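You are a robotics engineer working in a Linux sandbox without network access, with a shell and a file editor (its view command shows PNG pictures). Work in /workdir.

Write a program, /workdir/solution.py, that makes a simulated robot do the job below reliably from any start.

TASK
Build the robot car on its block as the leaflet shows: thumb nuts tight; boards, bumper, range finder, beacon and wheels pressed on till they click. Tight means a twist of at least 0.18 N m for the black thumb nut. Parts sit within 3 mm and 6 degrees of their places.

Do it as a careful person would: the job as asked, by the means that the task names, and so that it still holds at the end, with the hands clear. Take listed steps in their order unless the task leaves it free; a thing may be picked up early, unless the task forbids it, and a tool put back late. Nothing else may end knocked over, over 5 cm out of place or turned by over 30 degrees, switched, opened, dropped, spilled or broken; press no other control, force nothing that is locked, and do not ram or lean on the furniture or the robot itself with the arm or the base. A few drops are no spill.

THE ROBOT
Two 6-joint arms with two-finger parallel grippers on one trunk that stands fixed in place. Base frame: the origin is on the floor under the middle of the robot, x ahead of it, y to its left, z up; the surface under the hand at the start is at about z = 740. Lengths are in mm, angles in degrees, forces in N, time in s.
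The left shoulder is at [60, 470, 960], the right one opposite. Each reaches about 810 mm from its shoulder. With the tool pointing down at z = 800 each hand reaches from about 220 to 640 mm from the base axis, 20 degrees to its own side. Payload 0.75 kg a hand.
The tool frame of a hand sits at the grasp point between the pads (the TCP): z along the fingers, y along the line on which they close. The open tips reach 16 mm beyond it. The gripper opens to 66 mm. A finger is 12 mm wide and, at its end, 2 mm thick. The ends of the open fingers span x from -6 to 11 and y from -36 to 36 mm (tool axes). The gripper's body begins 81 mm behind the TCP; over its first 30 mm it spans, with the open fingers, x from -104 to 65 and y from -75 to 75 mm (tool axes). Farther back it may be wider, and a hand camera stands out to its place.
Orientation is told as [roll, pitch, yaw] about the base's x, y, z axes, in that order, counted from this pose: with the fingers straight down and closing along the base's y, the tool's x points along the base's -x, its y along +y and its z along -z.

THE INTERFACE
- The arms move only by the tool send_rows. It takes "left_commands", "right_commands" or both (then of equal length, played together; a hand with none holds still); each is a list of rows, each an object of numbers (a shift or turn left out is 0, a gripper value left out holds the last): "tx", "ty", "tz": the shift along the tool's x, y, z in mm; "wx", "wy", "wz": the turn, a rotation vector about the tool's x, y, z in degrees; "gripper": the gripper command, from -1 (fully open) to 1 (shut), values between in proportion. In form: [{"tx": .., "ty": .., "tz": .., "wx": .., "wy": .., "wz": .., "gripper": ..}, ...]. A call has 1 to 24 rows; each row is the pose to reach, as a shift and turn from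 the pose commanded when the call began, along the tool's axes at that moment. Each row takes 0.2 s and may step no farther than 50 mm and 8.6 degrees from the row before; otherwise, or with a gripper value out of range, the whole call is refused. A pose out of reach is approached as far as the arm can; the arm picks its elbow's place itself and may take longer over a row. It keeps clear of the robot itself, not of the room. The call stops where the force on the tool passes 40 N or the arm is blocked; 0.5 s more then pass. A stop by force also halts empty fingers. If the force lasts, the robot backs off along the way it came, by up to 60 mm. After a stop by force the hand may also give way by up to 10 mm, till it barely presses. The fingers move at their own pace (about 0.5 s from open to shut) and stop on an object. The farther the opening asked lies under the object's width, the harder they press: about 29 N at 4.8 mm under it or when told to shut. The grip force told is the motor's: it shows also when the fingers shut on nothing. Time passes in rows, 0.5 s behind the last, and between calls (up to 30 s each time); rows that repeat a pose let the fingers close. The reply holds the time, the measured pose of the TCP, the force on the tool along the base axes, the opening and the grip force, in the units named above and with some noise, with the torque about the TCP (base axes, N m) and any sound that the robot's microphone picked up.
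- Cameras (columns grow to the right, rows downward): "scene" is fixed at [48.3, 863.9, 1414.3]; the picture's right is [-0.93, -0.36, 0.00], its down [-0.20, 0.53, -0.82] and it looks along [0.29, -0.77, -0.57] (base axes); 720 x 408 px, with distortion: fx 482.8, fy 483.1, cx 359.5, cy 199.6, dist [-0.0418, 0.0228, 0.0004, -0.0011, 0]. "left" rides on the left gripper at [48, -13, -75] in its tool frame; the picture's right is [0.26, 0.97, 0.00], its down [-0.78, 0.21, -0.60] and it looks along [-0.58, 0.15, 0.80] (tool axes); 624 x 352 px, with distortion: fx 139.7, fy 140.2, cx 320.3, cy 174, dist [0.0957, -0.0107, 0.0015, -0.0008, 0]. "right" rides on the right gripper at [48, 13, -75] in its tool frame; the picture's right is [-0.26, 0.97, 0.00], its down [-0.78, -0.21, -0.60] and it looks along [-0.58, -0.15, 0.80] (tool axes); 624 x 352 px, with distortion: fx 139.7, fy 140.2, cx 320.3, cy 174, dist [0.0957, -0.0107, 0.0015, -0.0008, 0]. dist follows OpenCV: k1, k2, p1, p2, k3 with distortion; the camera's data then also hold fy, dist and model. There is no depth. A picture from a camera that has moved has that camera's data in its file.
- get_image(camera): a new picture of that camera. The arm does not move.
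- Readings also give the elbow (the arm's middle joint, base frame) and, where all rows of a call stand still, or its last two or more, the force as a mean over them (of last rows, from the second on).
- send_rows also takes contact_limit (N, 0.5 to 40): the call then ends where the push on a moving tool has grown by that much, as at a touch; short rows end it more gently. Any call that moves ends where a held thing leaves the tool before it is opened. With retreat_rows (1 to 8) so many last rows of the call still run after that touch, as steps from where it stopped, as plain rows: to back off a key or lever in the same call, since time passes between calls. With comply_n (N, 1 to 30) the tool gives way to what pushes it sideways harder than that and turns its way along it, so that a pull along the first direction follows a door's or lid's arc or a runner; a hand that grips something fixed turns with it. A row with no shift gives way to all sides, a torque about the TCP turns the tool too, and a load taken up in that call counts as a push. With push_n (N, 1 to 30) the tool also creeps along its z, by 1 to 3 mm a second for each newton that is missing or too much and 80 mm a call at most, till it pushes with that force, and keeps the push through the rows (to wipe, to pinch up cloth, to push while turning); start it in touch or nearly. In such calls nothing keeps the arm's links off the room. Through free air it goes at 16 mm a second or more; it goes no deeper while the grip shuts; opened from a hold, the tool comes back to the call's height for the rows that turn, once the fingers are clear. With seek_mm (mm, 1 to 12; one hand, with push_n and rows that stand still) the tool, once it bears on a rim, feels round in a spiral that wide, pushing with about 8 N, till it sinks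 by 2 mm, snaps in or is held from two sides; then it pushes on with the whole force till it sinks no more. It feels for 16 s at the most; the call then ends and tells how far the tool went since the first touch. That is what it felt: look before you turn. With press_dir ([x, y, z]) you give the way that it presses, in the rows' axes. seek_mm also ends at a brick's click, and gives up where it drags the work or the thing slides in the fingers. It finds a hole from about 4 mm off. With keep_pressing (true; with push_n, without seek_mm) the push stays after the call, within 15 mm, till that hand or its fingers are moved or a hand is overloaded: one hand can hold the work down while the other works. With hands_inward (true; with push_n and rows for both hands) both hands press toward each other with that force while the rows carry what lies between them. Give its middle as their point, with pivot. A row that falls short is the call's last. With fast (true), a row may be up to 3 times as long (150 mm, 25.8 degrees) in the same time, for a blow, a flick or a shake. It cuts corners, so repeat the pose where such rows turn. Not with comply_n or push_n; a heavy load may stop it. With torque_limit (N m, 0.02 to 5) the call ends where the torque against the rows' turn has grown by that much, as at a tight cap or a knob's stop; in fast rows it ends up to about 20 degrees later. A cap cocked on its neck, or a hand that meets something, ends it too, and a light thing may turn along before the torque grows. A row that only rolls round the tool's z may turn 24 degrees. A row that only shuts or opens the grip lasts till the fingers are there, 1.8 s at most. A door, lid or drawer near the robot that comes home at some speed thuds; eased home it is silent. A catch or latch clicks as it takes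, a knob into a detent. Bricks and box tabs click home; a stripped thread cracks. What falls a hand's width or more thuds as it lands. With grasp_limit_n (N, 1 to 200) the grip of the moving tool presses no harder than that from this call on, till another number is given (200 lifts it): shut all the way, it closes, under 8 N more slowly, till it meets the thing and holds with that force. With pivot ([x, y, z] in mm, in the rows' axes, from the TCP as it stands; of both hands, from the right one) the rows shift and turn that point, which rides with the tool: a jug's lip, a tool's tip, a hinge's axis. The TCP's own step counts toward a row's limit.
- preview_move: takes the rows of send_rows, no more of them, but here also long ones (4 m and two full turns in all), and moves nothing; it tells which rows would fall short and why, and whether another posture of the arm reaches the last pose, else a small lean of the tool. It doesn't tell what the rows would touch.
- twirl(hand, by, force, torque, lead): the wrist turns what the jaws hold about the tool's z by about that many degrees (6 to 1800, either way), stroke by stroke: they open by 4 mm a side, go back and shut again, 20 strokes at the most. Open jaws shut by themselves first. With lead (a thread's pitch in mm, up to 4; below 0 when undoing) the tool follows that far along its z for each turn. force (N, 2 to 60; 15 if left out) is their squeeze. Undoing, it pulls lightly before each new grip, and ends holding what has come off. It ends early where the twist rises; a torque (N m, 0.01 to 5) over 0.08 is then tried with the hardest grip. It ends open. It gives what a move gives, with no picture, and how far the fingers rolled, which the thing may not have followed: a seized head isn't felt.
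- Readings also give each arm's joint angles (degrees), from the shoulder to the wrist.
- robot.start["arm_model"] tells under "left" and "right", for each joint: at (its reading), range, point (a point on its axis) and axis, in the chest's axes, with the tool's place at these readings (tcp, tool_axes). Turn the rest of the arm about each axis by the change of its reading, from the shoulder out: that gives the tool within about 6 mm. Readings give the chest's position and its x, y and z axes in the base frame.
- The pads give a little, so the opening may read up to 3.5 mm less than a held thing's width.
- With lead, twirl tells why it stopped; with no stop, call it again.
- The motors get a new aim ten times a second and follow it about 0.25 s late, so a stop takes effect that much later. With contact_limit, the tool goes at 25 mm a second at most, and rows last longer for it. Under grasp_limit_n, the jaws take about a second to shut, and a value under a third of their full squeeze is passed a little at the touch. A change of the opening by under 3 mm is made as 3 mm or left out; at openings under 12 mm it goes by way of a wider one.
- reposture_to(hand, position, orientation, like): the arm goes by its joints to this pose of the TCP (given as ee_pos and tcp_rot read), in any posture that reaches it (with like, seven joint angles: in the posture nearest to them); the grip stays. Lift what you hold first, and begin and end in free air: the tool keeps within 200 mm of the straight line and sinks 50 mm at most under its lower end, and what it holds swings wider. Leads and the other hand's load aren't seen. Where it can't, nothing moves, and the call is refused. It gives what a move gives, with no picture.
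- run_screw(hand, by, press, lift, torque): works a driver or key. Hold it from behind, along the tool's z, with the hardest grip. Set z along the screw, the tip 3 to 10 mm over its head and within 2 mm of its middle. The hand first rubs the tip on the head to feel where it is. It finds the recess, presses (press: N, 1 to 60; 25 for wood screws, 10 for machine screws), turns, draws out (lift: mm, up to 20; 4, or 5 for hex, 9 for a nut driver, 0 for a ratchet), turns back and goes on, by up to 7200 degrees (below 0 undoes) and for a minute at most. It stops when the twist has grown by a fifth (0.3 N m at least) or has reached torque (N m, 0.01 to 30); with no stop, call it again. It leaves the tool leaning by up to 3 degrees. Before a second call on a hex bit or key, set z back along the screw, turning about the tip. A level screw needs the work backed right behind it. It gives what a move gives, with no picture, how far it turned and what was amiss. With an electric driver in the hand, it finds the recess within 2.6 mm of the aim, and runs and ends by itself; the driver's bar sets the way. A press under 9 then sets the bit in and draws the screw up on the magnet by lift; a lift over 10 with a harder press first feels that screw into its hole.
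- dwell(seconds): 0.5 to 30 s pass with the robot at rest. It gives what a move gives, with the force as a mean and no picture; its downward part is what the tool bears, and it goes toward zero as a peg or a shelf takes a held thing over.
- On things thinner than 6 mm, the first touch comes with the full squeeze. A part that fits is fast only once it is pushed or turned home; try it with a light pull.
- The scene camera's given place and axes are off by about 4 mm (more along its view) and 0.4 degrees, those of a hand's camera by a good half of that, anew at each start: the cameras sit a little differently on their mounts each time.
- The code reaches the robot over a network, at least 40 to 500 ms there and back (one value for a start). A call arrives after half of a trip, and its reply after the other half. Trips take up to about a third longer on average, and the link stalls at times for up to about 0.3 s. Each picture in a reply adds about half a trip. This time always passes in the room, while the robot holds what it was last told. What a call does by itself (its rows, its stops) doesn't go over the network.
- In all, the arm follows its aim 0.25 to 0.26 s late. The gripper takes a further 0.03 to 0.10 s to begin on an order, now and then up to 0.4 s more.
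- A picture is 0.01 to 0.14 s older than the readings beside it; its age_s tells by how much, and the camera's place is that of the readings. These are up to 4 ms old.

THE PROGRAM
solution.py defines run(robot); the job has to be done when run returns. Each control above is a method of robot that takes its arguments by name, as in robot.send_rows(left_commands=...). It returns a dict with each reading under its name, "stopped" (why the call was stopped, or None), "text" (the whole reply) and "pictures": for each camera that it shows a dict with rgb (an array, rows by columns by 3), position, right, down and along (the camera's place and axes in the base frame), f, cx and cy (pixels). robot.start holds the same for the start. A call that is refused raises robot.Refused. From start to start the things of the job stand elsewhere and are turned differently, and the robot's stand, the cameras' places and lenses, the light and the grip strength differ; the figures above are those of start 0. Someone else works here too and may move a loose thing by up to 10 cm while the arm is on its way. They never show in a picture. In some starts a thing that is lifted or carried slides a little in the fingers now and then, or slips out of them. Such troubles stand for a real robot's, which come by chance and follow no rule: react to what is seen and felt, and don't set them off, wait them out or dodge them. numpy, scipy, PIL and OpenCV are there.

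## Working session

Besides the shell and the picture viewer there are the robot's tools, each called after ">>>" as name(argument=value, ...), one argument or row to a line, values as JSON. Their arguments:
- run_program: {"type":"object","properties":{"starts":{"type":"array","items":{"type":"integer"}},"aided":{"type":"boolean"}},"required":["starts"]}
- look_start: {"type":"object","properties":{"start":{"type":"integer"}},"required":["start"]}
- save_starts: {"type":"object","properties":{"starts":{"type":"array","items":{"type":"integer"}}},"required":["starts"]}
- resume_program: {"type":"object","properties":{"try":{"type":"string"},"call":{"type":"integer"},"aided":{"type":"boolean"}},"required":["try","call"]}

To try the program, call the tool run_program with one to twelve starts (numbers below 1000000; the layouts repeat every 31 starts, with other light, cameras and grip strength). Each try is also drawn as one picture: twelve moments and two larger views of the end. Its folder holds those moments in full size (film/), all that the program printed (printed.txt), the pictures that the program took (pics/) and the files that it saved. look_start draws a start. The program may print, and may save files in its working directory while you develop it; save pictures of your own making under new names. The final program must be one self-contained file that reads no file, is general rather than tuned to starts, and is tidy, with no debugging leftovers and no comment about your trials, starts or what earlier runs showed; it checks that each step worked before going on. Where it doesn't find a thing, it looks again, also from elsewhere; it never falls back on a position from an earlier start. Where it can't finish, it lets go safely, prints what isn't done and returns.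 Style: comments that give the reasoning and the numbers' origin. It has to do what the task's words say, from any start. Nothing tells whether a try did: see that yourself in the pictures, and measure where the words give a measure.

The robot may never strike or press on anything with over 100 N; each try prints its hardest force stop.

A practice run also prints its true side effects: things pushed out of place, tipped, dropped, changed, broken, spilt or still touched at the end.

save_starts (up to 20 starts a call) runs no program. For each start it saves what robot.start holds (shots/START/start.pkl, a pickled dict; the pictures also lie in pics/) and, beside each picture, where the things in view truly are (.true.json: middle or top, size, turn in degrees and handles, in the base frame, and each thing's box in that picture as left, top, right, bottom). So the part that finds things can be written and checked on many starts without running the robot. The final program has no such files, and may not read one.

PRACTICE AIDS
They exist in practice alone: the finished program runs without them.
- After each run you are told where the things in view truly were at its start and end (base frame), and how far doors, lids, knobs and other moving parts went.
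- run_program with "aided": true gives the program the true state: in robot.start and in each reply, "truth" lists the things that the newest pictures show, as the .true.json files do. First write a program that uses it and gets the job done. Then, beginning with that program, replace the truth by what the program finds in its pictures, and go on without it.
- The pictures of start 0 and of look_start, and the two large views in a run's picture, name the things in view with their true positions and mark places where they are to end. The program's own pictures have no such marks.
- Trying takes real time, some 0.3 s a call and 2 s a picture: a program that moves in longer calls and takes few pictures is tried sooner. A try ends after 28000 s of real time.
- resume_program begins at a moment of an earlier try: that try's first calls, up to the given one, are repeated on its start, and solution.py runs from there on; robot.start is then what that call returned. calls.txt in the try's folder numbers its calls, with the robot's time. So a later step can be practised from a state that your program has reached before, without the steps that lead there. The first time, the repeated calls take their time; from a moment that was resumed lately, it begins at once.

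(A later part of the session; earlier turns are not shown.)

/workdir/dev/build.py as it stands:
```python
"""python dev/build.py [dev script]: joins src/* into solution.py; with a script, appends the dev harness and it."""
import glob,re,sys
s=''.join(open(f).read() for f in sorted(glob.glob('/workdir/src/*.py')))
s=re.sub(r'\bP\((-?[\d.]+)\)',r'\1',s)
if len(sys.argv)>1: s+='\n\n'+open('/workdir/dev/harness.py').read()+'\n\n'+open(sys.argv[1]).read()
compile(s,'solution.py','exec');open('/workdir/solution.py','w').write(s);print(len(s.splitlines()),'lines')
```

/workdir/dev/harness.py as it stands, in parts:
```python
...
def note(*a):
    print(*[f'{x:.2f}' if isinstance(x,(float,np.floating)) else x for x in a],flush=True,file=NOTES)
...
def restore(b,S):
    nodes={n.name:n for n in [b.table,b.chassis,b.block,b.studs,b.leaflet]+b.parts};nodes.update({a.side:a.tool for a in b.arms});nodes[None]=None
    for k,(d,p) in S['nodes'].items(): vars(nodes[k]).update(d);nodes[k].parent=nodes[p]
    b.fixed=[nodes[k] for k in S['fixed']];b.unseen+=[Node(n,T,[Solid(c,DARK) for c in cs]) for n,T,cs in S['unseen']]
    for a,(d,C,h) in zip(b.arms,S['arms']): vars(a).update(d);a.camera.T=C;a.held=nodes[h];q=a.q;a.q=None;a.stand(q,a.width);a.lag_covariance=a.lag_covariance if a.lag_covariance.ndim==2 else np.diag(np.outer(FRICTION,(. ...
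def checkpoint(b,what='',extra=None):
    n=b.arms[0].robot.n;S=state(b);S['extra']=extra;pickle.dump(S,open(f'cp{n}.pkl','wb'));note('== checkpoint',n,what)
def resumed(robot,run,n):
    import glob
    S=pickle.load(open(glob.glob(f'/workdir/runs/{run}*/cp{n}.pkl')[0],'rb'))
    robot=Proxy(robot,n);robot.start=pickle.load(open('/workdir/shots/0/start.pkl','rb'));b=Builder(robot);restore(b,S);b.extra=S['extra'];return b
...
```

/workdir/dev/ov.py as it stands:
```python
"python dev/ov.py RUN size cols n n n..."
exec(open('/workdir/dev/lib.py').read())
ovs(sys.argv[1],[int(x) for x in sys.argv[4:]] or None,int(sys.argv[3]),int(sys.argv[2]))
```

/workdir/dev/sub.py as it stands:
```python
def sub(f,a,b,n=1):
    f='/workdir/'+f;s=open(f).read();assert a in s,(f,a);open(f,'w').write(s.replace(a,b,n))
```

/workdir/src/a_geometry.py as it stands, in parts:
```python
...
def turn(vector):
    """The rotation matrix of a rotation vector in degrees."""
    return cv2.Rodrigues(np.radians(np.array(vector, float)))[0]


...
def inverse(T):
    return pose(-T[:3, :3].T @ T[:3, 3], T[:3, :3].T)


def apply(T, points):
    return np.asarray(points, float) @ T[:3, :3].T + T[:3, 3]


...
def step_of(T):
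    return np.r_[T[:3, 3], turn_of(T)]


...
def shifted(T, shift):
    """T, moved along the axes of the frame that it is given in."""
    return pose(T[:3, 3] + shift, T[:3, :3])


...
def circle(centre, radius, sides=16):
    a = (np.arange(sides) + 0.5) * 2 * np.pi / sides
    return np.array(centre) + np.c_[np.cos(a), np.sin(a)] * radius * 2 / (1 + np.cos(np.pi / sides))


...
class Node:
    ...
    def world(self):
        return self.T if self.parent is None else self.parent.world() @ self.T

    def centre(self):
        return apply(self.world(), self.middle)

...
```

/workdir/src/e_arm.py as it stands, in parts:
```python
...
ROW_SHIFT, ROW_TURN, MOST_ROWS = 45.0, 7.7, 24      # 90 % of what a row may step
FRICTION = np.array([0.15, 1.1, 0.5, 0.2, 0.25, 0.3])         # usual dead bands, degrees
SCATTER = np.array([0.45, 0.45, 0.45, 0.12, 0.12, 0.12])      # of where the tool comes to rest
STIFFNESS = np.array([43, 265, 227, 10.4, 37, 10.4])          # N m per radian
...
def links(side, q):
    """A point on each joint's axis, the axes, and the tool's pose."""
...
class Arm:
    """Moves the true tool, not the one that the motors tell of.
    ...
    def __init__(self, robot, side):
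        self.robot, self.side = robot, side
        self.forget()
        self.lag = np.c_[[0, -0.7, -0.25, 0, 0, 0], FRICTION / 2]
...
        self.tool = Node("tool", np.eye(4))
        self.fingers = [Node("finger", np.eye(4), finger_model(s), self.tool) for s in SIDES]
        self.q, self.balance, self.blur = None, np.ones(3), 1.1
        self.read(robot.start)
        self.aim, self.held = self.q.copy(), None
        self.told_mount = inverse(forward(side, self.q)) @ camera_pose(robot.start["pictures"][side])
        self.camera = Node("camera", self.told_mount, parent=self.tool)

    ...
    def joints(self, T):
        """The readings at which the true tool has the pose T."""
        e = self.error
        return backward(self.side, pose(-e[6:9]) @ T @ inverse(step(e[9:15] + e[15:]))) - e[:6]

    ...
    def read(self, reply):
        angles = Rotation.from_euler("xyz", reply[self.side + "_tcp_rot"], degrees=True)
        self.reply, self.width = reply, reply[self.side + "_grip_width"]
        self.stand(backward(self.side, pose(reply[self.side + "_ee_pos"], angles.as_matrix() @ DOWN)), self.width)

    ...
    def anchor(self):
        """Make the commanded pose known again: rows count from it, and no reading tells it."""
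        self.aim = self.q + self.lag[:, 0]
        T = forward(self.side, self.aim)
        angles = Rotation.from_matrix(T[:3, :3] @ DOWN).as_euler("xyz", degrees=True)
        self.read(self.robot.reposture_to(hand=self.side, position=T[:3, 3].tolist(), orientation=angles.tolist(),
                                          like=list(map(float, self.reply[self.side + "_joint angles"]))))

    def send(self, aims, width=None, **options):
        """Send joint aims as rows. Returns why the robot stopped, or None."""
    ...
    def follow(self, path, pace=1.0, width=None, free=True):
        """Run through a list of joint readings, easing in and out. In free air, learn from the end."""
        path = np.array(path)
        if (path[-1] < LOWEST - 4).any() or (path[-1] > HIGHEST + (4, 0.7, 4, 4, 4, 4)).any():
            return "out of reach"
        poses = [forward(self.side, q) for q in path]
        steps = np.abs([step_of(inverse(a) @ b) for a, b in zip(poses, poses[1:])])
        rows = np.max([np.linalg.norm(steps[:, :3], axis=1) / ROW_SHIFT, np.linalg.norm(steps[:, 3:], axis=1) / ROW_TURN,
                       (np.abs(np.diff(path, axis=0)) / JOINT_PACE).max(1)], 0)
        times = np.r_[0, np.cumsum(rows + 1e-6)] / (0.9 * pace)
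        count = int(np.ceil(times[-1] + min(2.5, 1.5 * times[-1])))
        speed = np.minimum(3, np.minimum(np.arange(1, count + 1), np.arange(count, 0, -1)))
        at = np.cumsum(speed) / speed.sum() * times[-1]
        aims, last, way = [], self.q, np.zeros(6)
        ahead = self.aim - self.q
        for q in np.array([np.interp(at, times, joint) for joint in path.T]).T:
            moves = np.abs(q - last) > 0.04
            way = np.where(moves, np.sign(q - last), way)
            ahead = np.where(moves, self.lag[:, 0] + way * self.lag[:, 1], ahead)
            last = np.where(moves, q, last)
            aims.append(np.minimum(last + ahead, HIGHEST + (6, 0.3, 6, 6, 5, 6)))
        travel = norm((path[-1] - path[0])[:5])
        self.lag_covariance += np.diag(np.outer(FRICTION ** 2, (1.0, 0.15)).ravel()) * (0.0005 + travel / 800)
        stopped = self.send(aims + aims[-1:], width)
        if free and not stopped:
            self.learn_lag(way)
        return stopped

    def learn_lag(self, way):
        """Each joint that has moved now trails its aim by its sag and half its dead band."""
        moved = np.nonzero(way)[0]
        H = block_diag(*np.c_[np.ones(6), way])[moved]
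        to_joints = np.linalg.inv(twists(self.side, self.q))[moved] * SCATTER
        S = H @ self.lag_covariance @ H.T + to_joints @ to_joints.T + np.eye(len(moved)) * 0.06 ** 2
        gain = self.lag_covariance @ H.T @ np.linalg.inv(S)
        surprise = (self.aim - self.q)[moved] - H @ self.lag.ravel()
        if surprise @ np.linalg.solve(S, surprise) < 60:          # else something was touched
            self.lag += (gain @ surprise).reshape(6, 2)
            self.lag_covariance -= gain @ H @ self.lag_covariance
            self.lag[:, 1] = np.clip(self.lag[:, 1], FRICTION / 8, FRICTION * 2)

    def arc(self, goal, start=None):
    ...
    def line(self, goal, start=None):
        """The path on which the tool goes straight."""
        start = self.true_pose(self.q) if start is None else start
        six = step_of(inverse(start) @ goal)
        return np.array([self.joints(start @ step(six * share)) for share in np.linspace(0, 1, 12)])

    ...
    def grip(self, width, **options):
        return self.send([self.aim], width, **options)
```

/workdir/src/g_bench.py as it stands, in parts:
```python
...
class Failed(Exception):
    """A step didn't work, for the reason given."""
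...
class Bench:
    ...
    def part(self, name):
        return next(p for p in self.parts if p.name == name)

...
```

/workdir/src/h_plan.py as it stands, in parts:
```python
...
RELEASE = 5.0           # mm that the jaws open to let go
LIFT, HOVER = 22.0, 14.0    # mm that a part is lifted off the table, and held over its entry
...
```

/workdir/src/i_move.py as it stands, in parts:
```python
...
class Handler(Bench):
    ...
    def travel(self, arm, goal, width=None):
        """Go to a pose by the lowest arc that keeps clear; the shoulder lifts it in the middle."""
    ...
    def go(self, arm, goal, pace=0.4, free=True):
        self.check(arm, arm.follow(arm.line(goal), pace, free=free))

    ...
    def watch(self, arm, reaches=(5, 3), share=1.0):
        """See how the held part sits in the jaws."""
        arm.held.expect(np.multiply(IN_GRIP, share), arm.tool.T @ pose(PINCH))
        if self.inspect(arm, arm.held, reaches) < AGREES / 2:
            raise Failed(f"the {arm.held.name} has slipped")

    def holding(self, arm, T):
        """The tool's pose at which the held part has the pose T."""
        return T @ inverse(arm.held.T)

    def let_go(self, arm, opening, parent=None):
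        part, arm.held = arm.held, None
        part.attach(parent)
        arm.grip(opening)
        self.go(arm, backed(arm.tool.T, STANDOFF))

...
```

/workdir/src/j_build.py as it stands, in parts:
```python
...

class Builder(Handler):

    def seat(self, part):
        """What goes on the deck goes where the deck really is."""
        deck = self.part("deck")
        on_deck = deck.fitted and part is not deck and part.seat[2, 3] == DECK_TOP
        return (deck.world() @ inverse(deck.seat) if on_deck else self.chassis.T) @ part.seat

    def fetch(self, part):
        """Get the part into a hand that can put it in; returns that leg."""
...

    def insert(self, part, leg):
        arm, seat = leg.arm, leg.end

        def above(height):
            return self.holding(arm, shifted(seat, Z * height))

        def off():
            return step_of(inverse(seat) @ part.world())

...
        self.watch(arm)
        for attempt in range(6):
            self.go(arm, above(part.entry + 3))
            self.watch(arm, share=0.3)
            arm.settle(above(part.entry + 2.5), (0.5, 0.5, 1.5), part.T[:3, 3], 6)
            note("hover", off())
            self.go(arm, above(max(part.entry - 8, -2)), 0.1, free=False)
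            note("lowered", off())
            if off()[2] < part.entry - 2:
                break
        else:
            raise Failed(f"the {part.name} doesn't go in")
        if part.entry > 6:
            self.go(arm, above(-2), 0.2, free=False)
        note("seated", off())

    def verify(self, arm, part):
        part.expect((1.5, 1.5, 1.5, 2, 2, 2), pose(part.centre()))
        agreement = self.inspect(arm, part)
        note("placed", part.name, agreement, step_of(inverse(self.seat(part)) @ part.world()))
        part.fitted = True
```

```bash
cd /workdir
python - <<'E'
exec(open('/workdir/dev/sub.py').read())
sub('src/e_arm.py','FRICTION = np.array([0.15, 1.1, 0.5, 0.2, 0.25, 0.3])         # usual dead bands, degrees\n',
'''# By how many degrees each joint usually trails its aim, measured in free air: by its sag, and by
# its friction against the way it went. At the shoulder both grow with the arm's reach.
LAG = np.array([[0, 0.11], [-1.3, 0.91], [-0.36, 0.36], [0, 0.26], [-0.05, 0.17], [0, 0.2]])
LAG_SPREAD = np.array([[0.02, 0.02], [0.12, 0.08], [0.08, 0.08], [0.15, 0.07], [0.12, 0.05], [0.08, 0.06]])
''')
sub('src/e_arm.py','''        self.lag = np.c_[[0, -0.7, -0.25, 0, 0, 0], FRICTION / 2]
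        self.lag_covariance = np.diag(np.outer(FRICTION, (0.5, 0.25)).ravel() ** 2)
''','''        self.lag, self.lag_covariance = LAG.ravel().copy(), np.diag(LAG_SPREAD.ravel() ** 2)
''')
sub('src/e_arm.py','self.aim = self.q + self.lag[:, 0]','self.aim = self.q + self.trailing(self.q, np.zeros(6)) @ self.lag')
sub('src/e_arm.py','self.lag[:, 0] + way * self.lag[:, 1], ahead)','self.trailing(q, way) @ self.lag, ahead)')
sub('src/e_arm.py','np.diag(np.outer(FRICTION ** 2, (1.0, 0.15)).ravel()) * (0.0005 + travel / 800)','np.diag((LAG_SPREAD * (1, 0.4)).ravel() ** 2) * (0.01 + travel / 100)')
sub('src/e_arm.py','H = block_diag(*np.c_[np.ones(6), way])[moved]','H = self.trailing(self.q, way)[moved]')
sub('src/e_arm.py','H @ self.lag.ravel()','H @ self.lag')
sub('src/e_arm.py','< 60: ','< 25: ')
sub('src/e_arm.py','''            self.lag += (gain @ surprise).reshape(6, 2)
            self.lag_covariance -= gain @ H @ self.lag_covariance
            self.lag[:, 1] = np.clip(self.lag[:, 1], FRICTION / 8, FRICTION * 2)
''','''            self.lag += gain @ surprise
            self.lag_covariance -= gain @ H @ self.lag_covariance

    def trailing(self, q, way):
        """The matrix that turns the lag's twelve numbers into degrees at each joint."""
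        points, _, T = links(self.side, q)
        masses = np.array([points[2], points[3], T[:3, 3] - 130 * T[:3, 2]]) - points[0]
        lever = (masses @ turn(Z * q[0])[:, 0]) @ (0.6, 0.55, 1.0) / 1000      # 1 near the full reach
        rows = np.c_[np.ones(6), way]
        rows[1] *= lever, 0.17 + 0.83 * lever
        return block_diag(*rows)

    def motions(self, q, point):
        """The shift of a point of the room that rides with the tool, and the turn, per degree of each joint."""
        points, axes, _ = links(self.side, q + self.error[:6])
        return np.r_[np.radians(np.cross(axes, point - self.error[6:9] - points)).T, axes.T]

    def bearing(self, q, point, force):
        """How far beyond q the joints have to aim for the tool to push with a force at a point."""
        return np.degrees(np.degrees(self.motions(q, point)[:3].T @ force / 1000) / STIFFNESS)
''')
sub('dev/harness.py',";a.lag_covariance=a.lag_covariance if a.lag_covariance.ndim==2 else np.diag(np.outer(FRICTION,(.5,.25)).ravel()**2)","")
sub('dev/harness.py',"vars(a).update(d);a.camera","vars(a).update({k:v for k,v in d.items() if not k.startswith('lag') or d['lag'].ndim==1});a.camera")
E
cat > tmp/x4.py <<'E'
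def run(robot):
    b=resumed(robot,'018',155);part=b.parts[3];arm=b.arms[1];seat=b.extra[1]
    above=lambda h,d=(0,0,0):b.holding(arm,shifted(seat,Z*h+d));off=lambda:np.r_[part.world()[:3,3]-seat[:3,3]]
    for N,r,f in ((2.5,2.0,.5),(4,2.5,1.)):
      for d in ((2,0,0),(-2,0,0),(0,2,0),(0,-2,0),(1.2,1.2,0),(-1.2,-1.2,0),(1.2,-1.2,0)):
        d=np.add(d,(-1,.6,0))
        b.go(arm,above(part.entry+8),free=False);b.go(arm,above(part.entry+11,d));b.go(arm,above(part.entry+4,d));h=off()
        goal=above(part.entry-1.5,d);q=arm.joints(goal);pt=apply(seat,(0,0,part.entry))
        v=q+arm.bearing(q,pt,-Z*N);arm.follow(np.vstack([arm.line(goal),[v]]),.12,free=False);o=[off()]
        J=arm.motions(q,pt);W=np.array([1,1,1,1.,1,1])[:,None];k=[0,2,3,4,5];B=np.zeros((6,6));B[k]=np.linalg.pinv(J[:,k]*W)
        for half in (0,1):
            if off()[2]<part.entry-3: break
            t=(np.arange(20)+1+20*half)/40;u=np.c_[np.cos(t*8*np.pi),np.sin(t*8*np.pi),0*t]*t[:,None]
            dq=np.array([B[:,:3]@x*r+arm.bearing(q,pt,x*f) for x in u]);dq[:,1]=0
            way=np.sign(np.diff(np.vstack([dq[0],dq]),axis=0));way[:,1]=1
            arm.send([v+x+arm.trailing(q,w)@arm.lag for x,w in zip(dq,way)]);o.append(off())
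        note(N,h-d,*o,'IN' if off()[2]<part.entry-3 else '')
    note(J@B[:,:2],arm.lag,J@arm.bearing(q,pt,X),J@arm.bearing(q,pt,Y),J@arm.bearing(q,pt,Z))
E
python dev/build.py tmp/x4.py
```

```text
1750 lines
```

>>> resume_program(
  try="018_start0",
  call=155,
)

```text
start 0: the program ran to its end; ended at 515 s after 66 calls; force stops 0; side effects: kc clamp is still touched; picture: runs/023_start0/film.png
truly, at the start (base frame, mm): drive motor middle [639.0, 153.0, 751.0], turned 177.0 degrees; drive motor middle [642.0, -96.0, 751.0], turned 15.0 degrees; motor clamp middle [462.0, 391.0, 749.0], turned 33.0 degrees; cell pack middle [495.0, 210.0, 755.0], turned -124.0 degrees; short spacer middle [257.0, 252.0, 746.0], turned 70.0 degrees; long spacer middle [313.0, 29.0, 760.0], turned 120.0 degrees; car deck middle [513.0, -357.0, 771.0], turned -94.0 degrees; purple battery middle [457.0, 310.0, 763.0], turned -150.0 degrees; kit wheel middle [622.0, 246.0, 773.0], turned 86.0 degrees; kit wheel middle [579.0, -195.0, 773.0], turned 79.0 degrees; driver board middle [492.0, 471.0, 755.0], turned -84.0 degrees; bumper middle [604.0, 332.0, 750.0], turned 68.0 degrees; black thumb nut middle [251.0, -74.0, 747.0], turned -42.0 degrees; black thumb nut middle [498.0, -39.0, 747.0], turned 72.0 degrees; kit breadboard middle [478.0, -126.0, 745.0], turned -87.0 degrees; controller board middle [468.0, -232.0, 750.0], turned -30.0 degrees
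truly, at the end (base frame, mm): drive motor middle [569.0, 96.0, 795.0], turned 97.0 degrees; drive motor middle [569.0, 6.0, 795.0], turned -82.0 degrees; motor clamp middle [586.0, 52.0, 843.0], turned -92.0 degrees; cell pack middle [516.0, 51.0, 799.0], turned 90.0 degrees; short spacer middle [257.0, 252.0, 746.0], turned 70.0 degrees; long spacer middle [313.0, 29.0, 760.0], turned 120.0 degrees; car deck middle [513.0, -357.0, 771.0], turned -94.0 degrees; purple battery middle [457.0, 310.0, 763.0], turned -150.0 degrees; kit wheel middle [622.0, 246.0, 773.0], turned 86.0 degrees; kit wheel middle [579.0, -195.0, 773.0], turned 79.0 degrees; driver board middle [492.0, 471.0, 755.0], turned -84.0 degrees; bumper middle [604.0, 332.0, 750.0], turned 68.0 degrees; black thumb nut middle [251.0, -74.0, 747.0], turned -42.0 degrees; black thumb nut middle [498.0, -39.0, 747.0], turned 72.0 degrees; kit breadboard middle [478.0, -126.0, 745.0], turned -87.0 degrees; controller board middle [468.0, -232.0, 750.0], turned -30.0 degrees
```

```bash
cd /workdir && cat runs/023*/notes.txt | cut -c1-400
```

```text
2.50 [ 0.38  0.34 41.74] [-2.23  1.46 31.13] IN
2.50 [ 0.05  0.41 43.68] [-1.99  2.68 39.25] [-2.09  1.61 31.79] IN
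2.50 [ 0.92 -0.45 51.49] [-0.61  2.79 38.97] [ 0.73  3.66 39.24] [ 1.29  3.41 39.37] 
2.50 [ 0.24 -0.4  46.25] [-2.12  1.4  29.08] IN
2.50 [-0.29 -0.38 43.92] [-1.91  1.35 32.84] IN
2.50 [-0.15  0.69 40.44] [-2.09  1.95 33.8 ] IN
2.50 [-0.73  1.22 42.61] [ 1.03  1.07 38.72] [ 1.23  1.24 38.86] [ 2.07  0.49 38.77] 
4 [ 0.07 -0.22 44.68] [ 1.67  2.26 38.54] [ 3.04  2.32 38.28] [ 4.31  2.44 38.28] 
4 [-0.15  0.59 44.79] [-2.68  1.67 38.24] [-1.67  2.66 30.92] IN
4 [ 0.31  0.13 43.84] [-0.24  4.51 38.12] [ 0.23  5.22 37.54] [ 1.82  6.77 36.41] IN
4 [ 0.32  0.19 44.1 ] [-1.65  1.53 30.14] IN
4 [-0.05  0.49 42.05] [ 0.58  4.11 36.16] IN
4 [-1.31  0.13 43.3 ] [-1.95  1.95 33.67] IN
4 [ 1.01  0.56 45.51] [-1.78  1.61 29.1 ] IN
[[ 0.94  0.03]
 [ 0.03  0.99]
 [ 0.01 -0.  ]
 [-0.06  0.03]
 [-0.16  0.08]
 [ 0.15 -0.08]] [-0.    0.12 -1.57  0.83 -0.31  0.29 -0.3   0.17 -0.1   0.13  0.07  0.13] [ 5.88  5.51  0.11  0.13 -0.41  0.76] [ 5.51  8.48 -2.22  0.74 -0.28  0.54] [ 0.11 -2.22  4.04 -0.78  0.09  0.15]
```

```bash
cd /workdir && cat > tmp/x4.py <<'E'
def run(robot):
    b=resumed(robot,'018',155);part=b.parts[3];arm=b.arms[1];seat=b.extra[1]
    above=lambda h,d=(0,0,0):b.holding(arm,shifted(seat,Z*h+d));off=lambda:np.r_[part.world()[:3,3]-seat[:3,3]]
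    rng=np.random.default_rng(0);c=np.zeros(3)
    for i in range(28):
        d=np.r_[rng.normal(0,1.1,2),0]+(-.7,.4,0)
        b.go(arm,above(part.entry+9,off()*(1,1,0)),free=False)
        if i%4==0: b.watch(arm,share=.3)
        b.go(arm,above(part.entry+3.5,d),.25);h=off()
        b.go(arm,above(part.entry-5,d),.1,False);o=off()
        note(d[:2],h,o,'IN' if o[2]<part.entry-2.8 else '')
E
python dev/build.py tmp/x4.py
```

```text
1743 lines
```

>>> resume_program(
  try="018_start0",
  call=155,
)

```text
start 0: the program ran to its end; ended at 526 s after 91 calls; force stops 0; side effects: kc clamp is still touched; picture: runs/024_start0/film.png
truly, at the start (base frame, mm): drive motor middle [639.0, 153.0, 751.0], turned 177.0 degrees; drive motor middle [642.0, -96.0, 751.0], turned 15.0 degrees; motor clamp middle [462.0, 391.0, 749.0], turned 33.0 degrees; cell pack middle [495.0, 210.0, 755.0], turned -124.0 degrees; short spacer middle [257.0, 252.0, 746.0], turned 70.0 degrees; long spacer middle [313.0, 29.0, 760.0], turned 120.0 degrees; car deck middle [513.0, -357.0, 771.0], turned -94.0 degrees; purple battery middle [457.0, 310.0, 763.0], turned -150.0 degrees; kit wheel middle [622.0, 246.0, 773.0], turned 86.0 degrees; kit wheel middle [579.0, -195.0, 773.0], turned 79.0 degrees; driver board middle [492.0, 471.0, 755.0], turned -84.0 degrees; bumper middle [604.0, 332.0, 750.0], turned 68.0 degrees; black thumb nut middle [251.0, -74.0, 747.0], turned -42.0 degrees; black thumb nut middle [498.0, -39.0, 747.0], turned 72.0 degrees; kit breadboard middle [478.0, -126.0, 745.0], turned -87.0 degrees; controller board middle [468.0, -232.0, 750.0], turned -30.0 degrees
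truly, at the end (base frame, mm): drive motor middle [569.0, 96.0, 795.0], turned 159.0 degrees; drive motor middle [569.0, 5.0, 795.0], turned 33.0 degrees; motor clamp middle [586.0, 50.0, 848.0], turned -90.0 degrees; cell pack middle [516.0, 51.0, 799.0], turned 90.0 degrees; short spacer middle [257.0, 252.0, 746.0], turned 70.0 degrees; long spacer middle [313.0, 29.0, 760.0], turned 120.0 degrees; car deck middle [513.0, -357.0, 771.0], turned -94.0 degrees; purple battery middle [457.0, 310.0, 763.0], turned -150.0 degrees; kit wheel middle [622.0, 246.0, 773.0], turned 86.0 degrees; kit wheel middle [579.0, -195.0, 773.0], turned 79.0 degrees; driver board middle [492.0, 471.0, 755.0], turned -84.0 degrees; bumper middle [604.0, 332.0, 750.0], turned 68.0 degrees; black thumb nut middle [251.0, -74.0, 747.0], turned -42.0 degrees; black thumb nut middle [498.0, -39.0, 747.0], turned 72.0 degrees; kit breadboard middle [478.0, -126.0, 745.0], turned -87.0 degrees; controller board middle [468.0, -232.0, 750.0], turned -30.0 degrees
```

```bash
cd /workdir && cat runs/024*/notes.txt | cut -c1-400
```

```text
  #157 see 0.39/241 chass 0.46 tool [0.0 0.1 0.1 -0.0 -0.0 -0.0] part [0.0 -0.0 0.0 0.0 0.0 0.0]
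[-0.56  0.25] [ 0.03  0.96 42.58] [-0.17 -1.2  41.12] 
[0.   0.52] [-0.6  -0.23 40.79] [-0.03  0.25 32.21] IN
[-1.29  0.8 ] [-0.57  1.5  42.54] [-2.04  0.95 33.21] IN
[0.73 1.44] [ 0.13  1.25 44.33] [ 4.48  0.66 40.3 ] 
  #170 see 0.32/249 chass 0.49 tool [0.2 -0.7 0.4 0.1 0.0 -0.0] part [0.0 -0.0 -0.0 -0.0 0.0 -0.0]
[-1.47 -0.99] [-0.56 -0.36 42.55] [-0.26 -1.12 38.08] 
[-1.39  0.45] [-1.25  0.01 43.84] [-1.5   0.4  34.83] IN
[-3.26  0.16] [-3.    0.66 42.88] [-2.16  0.18 38.56] 
[-2.07 -0.41] [-1.83 -2.12 46.16] [-2.5  -2.52 39.39] 
  #183 see 0.36/256 chass 0.49 tool [0.1 -0.4 0.0 0.0 0.0 0.0] part [0.1 -0.0 0.0 0.0 0.0 -0.0]
[-1.3   0.05] [-1.5  -0.07 44.29] [-1.01  0.19 34.33] IN
[-0.25  1.55] [-1.13  1.51 42.33] [-0.7   0.72 38.3 ] 
[-0.84  1.9 ] [-1.01  0.57 46.79] [-0.7   0.91 36.18] IN
[-1.43  0.79] [-1.31  1.35 39.56] [-1.41 -0.11 36.16] IN
  #196 see 0.37/258 chass 0.49 tool [0.1 -0.2 0.2 0.0 0.0 -0.0] part [0.1 -0.0 0.0 0.1 0.0 -0.1]
[0.29 0.5 ] [ 0.71 -0.26 45.7 ] [-0.24  0.57 34.74] IN
[-1.52 -0.61] [-1.36  0.57 42.2 ] [-1.38 -0.36 35.68] IN
[-1.2   0.64] [-0.67  0.02 47.73] [-1.52  0.74 34.33] IN
[-1.81  0.17] [-2.11  0.18 41.95] [-1.55 -0.3  33.71] IN
  #209 see 0.34/260 chass 0.46 tool [0.1 -0.4 0.1 0.0 0.0 0.0] part [0.0 -0.0 -0.0 -0.0 0.0 -0.0]
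[-0.88  0.99] [-0.73  0.66 46.62] [-0.82  0.58 35.53] IN
[-0.46  0.79] [-0.64  0.89 44.51] [-1.64  0.67 32.02] IN
[-1.42  0.26] [-1.52  0.46 42.2 ] [-1.47  0.8  33.42] IN
[0.16 2.04] [ 1.07  3.43 42.56] [ 2.3   1.52 39.27] 
  #222 see 0.42/237 chass 0.46 tool [0.2 -0.2 0.1 0.0 0.0 -0.0] part [0.0 0.0 0.0 -0.0 0.0 -0.0]
[-2.08  2.07] [-3.14  2.11 39.57] [-1.68  1.34 38.74] 
[0.78 1.26] [-0.4   1.81 42.87] [ 1.39  0.31 39.31] 
[-0.41  0.05] [-0.54 -0.07 43.46] [-0.56 -0.49 35.48] IN
[0.9  2.56] [ 0.98  1.92 44.42] [ 2.12  1.31 39.57] 
  #235 see 0.42/237 chass 0.45 tool [0.0 -0.2 0.1 0.0 -0.0 0.0] part [0.1 0.0 0.0 0.0 0.0 -0.1]
[1.28 1.85] [ 0.58  1.8  42.37] [ 1.75  0.99 39.38] 
[-0.31 -0.93] [-0.84 -2.03 41.91] [-0.22 -3.63 39.46] 
[-0.7   1.12] [-1.54  0.48 43.  ] [-1.15  0.62 36.6 ] IN
[-2.12  0.83] [-1.76  0.93 43.47] [-1.47  0.37 36.81] IN
```

```bash
cd /workdir
python - <<'E'
s=open('/workdir/src/j_build.py').read();a=s.index('    def insert(');b=s.index('    def verify')
open('/workdir/src/j_build.py','w').write(s[:a]+'''    def insert(self, part, leg):
        """Lower it; if it lands on the rim, lift it and try beside. Sliding it about instead would
        drag the chassis along."""
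        arm, seat = leg.arm, leg.end

        def above(height, beside=(0, 0)):
            return self.holding(arm, shifted(seat, (*beside, height)))

        def off():
            return part.world()[:3, 3] - seat[:3, 3]

        self.travel(arm, above(part.entry + HOVER))
        self.watch(arm)
        for count, beside in enumerate(PECKS):
            self.go(arm, above(part.entry + 5, beside), 0.25)
            if count % 3 == 0:
                self.watch(arm, share=0.4)
            self.go(arm, above(max(part.entry - 6, -2), beside), 0.1, free=False)
            note("peck", np.array(beside), off())
            if off()[2] < part.entry - 2.5:
                break
            self.go(arm, above(part.entry + 10, off()[:2]), free=False)
        else:
            raise Failed(f"the {part.name} doesn't go in")
        if part.entry > 6:
            self.go(arm, above(-2.5, off()[:2]), 0.2, free=False)
        note("seated", step_of(inverse(seat) @ part.world()))

'''+s[b:])
exec(open('/workdir/dev/sub.py').read())
sub('src/j_build.py','class Builder','''# A part goes in from about 1 mm off, and the arm scatters by half of that.
PECKS = [(0, 0), (0, 0), *circle((0, 0), 1.1, 6)[[0, 3, 1, 4, 2, 5]], (0, 0), *circle((0, 0), 2.0, 9)[np.arange(9) * 4 % 9]]


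class Builder''')
E
cat >> dev/harness.py <<'E'
def extra_text(r): return [l for l in r['text'].split('\n') if not l.startswith(('left_','right_','chest','time','left joints','right joints'))]
E
cat > tmp/x4.py <<'E'
def run(robot):
    b=resumed(robot,'017',142)
    for part in b.parts[3:4]:
        leg=b.fetch(part);b.insert(part,leg);b.let_go(leg.arm,leg.grip.width+RELEASE,b.chassis);b.verify(leg.arm,part);checkpoint(b,part.name)
    for part in b.parts[4:6]:
        leg=b.fetch(part);b.insert(part,leg);arm=leg.arm;checkpoint(b,'in',(leg.arm.side,leg.end))
        q=arm.q.copy();pt=part.centre();v=q
        for N in (3,6,9,12,16,20,25,30):
            w=q+arm.bearing(q,pt,-Z*N);st=arm.follow([v,w],.3,free=False);v=w
            note(N,step_of(inverse(leg.end)@part.world()),arm.reply[arm.side+'_contact_force'],st,extra_text(arm.reply))
            if st or 'click' in arm.reply['text']: break
        if not st: arm.follow([v,arm.q],.5,free=False)
        note(step_of(inverse(leg.end)@part.world()))
        b.let_go(leg.arm,leg.grip.width+RELEASE,b.chassis);b.verify(leg.arm,part);checkpoint(b,part.name)
E
python dev/build.py tmp/x4.py
```

```text
1753 lines
```

>>> resume_program(
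  try="017_start0",
  call=142,
)

```text
start 0: the program ran to its end; ended at 485 s after 77 calls; force stops 0; side effects: none; picture: runs/025_start0/film.png
truly, at the start (base frame, mm): drive motor middle [639.0, 153.0, 751.0], turned 177.0 degrees; drive motor middle [642.0, -96.0, 751.0], turned 15.0 degrees; motor clamp middle [462.0, 391.0, 749.0], turned 33.0 degrees; cell pack middle [495.0, 210.0, 755.0], turned -124.0 degrees; short spacer middle [257.0, 252.0, 746.0], turned 70.0 degrees; long spacer middle [313.0, 29.0, 760.0], turned 120.0 degrees; car deck middle [513.0, -357.0, 771.0], turned -94.0 degrees; purple battery middle [457.0, 310.0, 763.0], turned -150.0 degrees; kit wheel middle [622.0, 246.0, 773.0], turned 86.0 degrees; kit wheel middle [579.0, -195.0, 773.0], turned 79.0 degrees; driver board middle [492.0, 471.0, 755.0], turned -84.0 degrees; bumper middle [604.0, 332.0, 750.0], turned 68.0 degrees; black thumb nut middle [251.0, -74.0, 747.0], turned -42.0 degrees; black thumb nut middle [498.0, -39.0, 747.0], turned 72.0 degrees; kit breadboard middle [478.0, -126.0, 745.0], turned -87.0 degrees; controller board middle [468.0, -232.0, 750.0], turned -30.0 degrees
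truly, at the end (base frame, mm): drive motor middle [569.0, 96.0, 795.0], turned 176.0 degrees; drive motor middle [570.0, 5.0, 795.0], turned -1.0 degrees; motor clamp middle [586.0, 51.0, 810.0], turned -89.0 degrees; cell pack middle [517.0, 50.0, 799.0], turned 90.0 degrees; short spacer middle [257.0, 252.0, 746.0], turned 70.0 degrees; long spacer middle [313.0, 29.0, 760.0], turned 120.0 degrees; car deck middle [513.0, -357.0, 771.0], turned -94.0 degrees; purple battery middle [457.0, 310.0, 763.0], turned -150.0 degrees; kit wheel middle [622.0, 246.0, 773.0], turned 86.0 degrees; kit wheel middle [579.0, -195.0, 773.0], turned 79.0 degrees; driver board middle [471.0, 50.0, 799.0], turned -90.0 degrees; bumper middle [408.0, 50.0, 794.0], turned -91.0 degrees; black thumb nut middle [498.0, -39.0, 747.0], turned 72.0 degrees; kit breadboard middle [478.0, -126.0, 745.0], turned -87.0 degrees; controller board middle [468.0, -232.0, 750.0], turned -30.0 degrees; range finder middle [261.0, -158.0, 749.0], turned 88.0 degrees
```

```bash
cd /workdir && grep -v "#.* see" runs/025*/notes.txt | cut -c1-400; python dev/ov.py 025 170 7
```

```text
leg motor clamp left 8.57 True lean [42, 42] [  0. -12.   7.]
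gripping motor clamp [-0.27 -0.23 -0.81]
width 21.20 22.40
peck [0 0] [-0.95  0.97 28.73]
seated [ 1.67 -0.72 -1.6   0.08 -0.42 -0.28]
placed motor clamp 0.29 [  -0.85   -0.23   -1.43    0.72   -1.03 -179.08]
== checkpoint 161 motor clamp
leg bumper left 5.86 True lean [12, 12] [-2. 12. 13.]
gripping bumper [ 0.56 -0.3   1.51]
width 16.80 17.50
peck [0 0] [ 2.28 -0.93  4.85]
peck [0 0] [-0.62  0.11  1.39]
seated [-0.62  0.11  1.39 -0.08  0.01 -0.32]
== checkpoint 182 in
3 [-0.85  0.45  0.48  0.13 -0.19 -0.37] [6.6, -7.3, 6.4] None []
6 [-1.07  1.47  0.3   0.41 -0.21 -0.69] [1.1, -2.6, 10.2] None []
9 [-1.13  1.71  0.2   0.71 -0.22 -0.8 ] [-4.9, 3.0, 10.0] None []
12 [-1.17  1.86  0.03  1.11 -0.53 -0.96] [3.9, -6.1, 14.7] None []
16 [-1.09  1.95 -0.14  1.21 -0.74 -1.02] [2.5, -5.5, 17.8] None []
20 [-1.12  2.2  -0.42  1.59 -1.16 -1.36] [1.2, -5.5, 20.0] None []
25 [-1.02  1.94 -1.38  1.9  -1.57 -1.29] [-0.2, -4.7, 22.2] None ['heard: snap']
30 [-0.97  2.02 -1.53  2.01 -1.67 -1.27] [5.2, -10.9, 28.2] None []
[-0.83  1.81 -1.04  1.91 -1.86 -1.13]
placed bumper 0.54 [ 0.01 -0.11 -0.67  1.37 -2.29 -0.91]
== checkpoint 194 bumper
leg driver board left 4.98 True lean [6, 6] [0.  0.  5.5]
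gripping driver board [-0.25  0.35 -0.24]
width 42.20 43
peck [0 0] [-0.4   0.62  0.64]
seated [-0.4   0.62  0.64 -0.01 -0.02  0.11]
== checkpoint 207 in
3 [-0.32  0.53  0.28 -0.21  0.08  0.09] [11.3, -12.2, 8.6] None []
6 [-0.37  0.51  0.16 -0.31 -0.02  0.09] [13.5, -14.2, 11.1] None []
9 [-0.47  0.62  0.16 -0.31 -0.02  0.09] [-4.2, 5.7, 10.5] None []
12 [-0.35  0.88  0.01 -0.31  0.18  0.08] [0.6, -0.5, 13.6] None []
16 [ 0.01  0.19 -0.9  -0.6   0.08  0.26] [15.2, -15.0, 18.3] None ['heard: snap']
20 [-0.08  0.25 -0.99 -0.7   0.08  0.36] [-1.4, 4.2, 16.9] None []
25 [-0.18  0.13 -1.11 -0.89  0.39  0.52] [-5.1, 6.8, 22.6] None []
30 [-0.58  0.02 -2.22 -1.08  0.69  0.7 ] [9.4, -7.4, 27.9] None []
[-0.58 -0.08 -1.92 -1.09  0.69  0.6 ]
placed driver board 0.21 [ 0.03  0.01 -1.42 -1.   -0.03 -0.25]
== checkpoint 219 driver board
```

View /workdir/tmp/a.png

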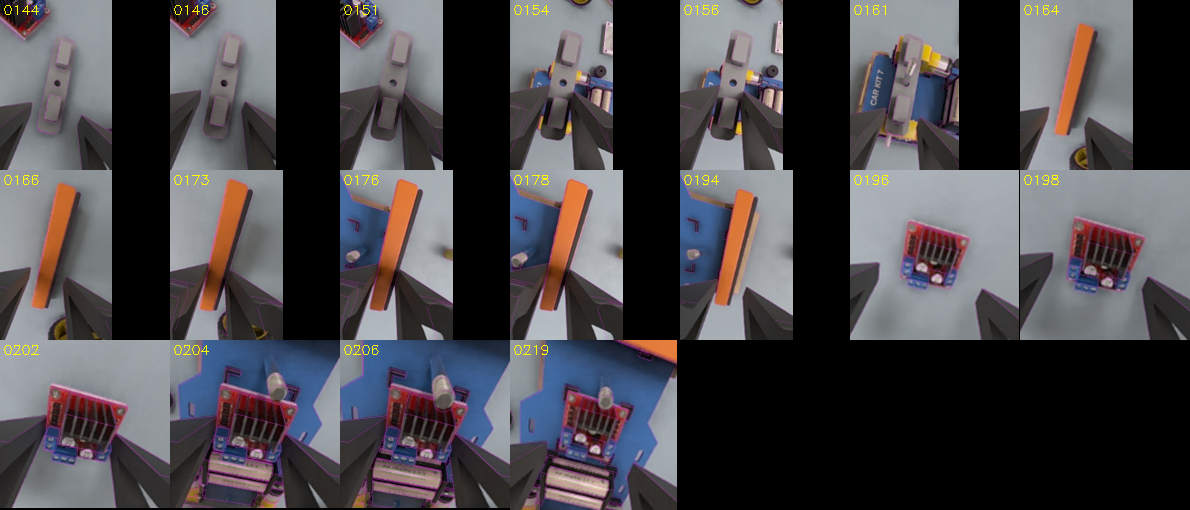

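```bash
cd /workdir && wc -l src/*.py dev/*.py
```

```text
   150 src/a_geometry.py
   211 src/b_models.py
   267 src/c_vision.py
   145 src/d_search.py
   268 src/e_arm.py
    92 src/f_kit.py
   210 src/g_bench.py
   143 src/h_plan.py
   108 src/i_move.py
    64 src/j_build.py
    83 dev/base.py
    37 dev/base0.py
     6 dev/build.py
   108 dev/bundle.py
   145 dev/collect6.py
    27 dev/det.py
    77 dev/harness.py
    23 dev/kin0.py
    10 dev/kinerr.py
    29 dev/lib.py
    21 dev/models0.py
     3 dev/ov.py
    10 dev/params.py
     2 dev/sub.py
    39 dev/view.py
    38 dev/vv.py
  2316 total
```

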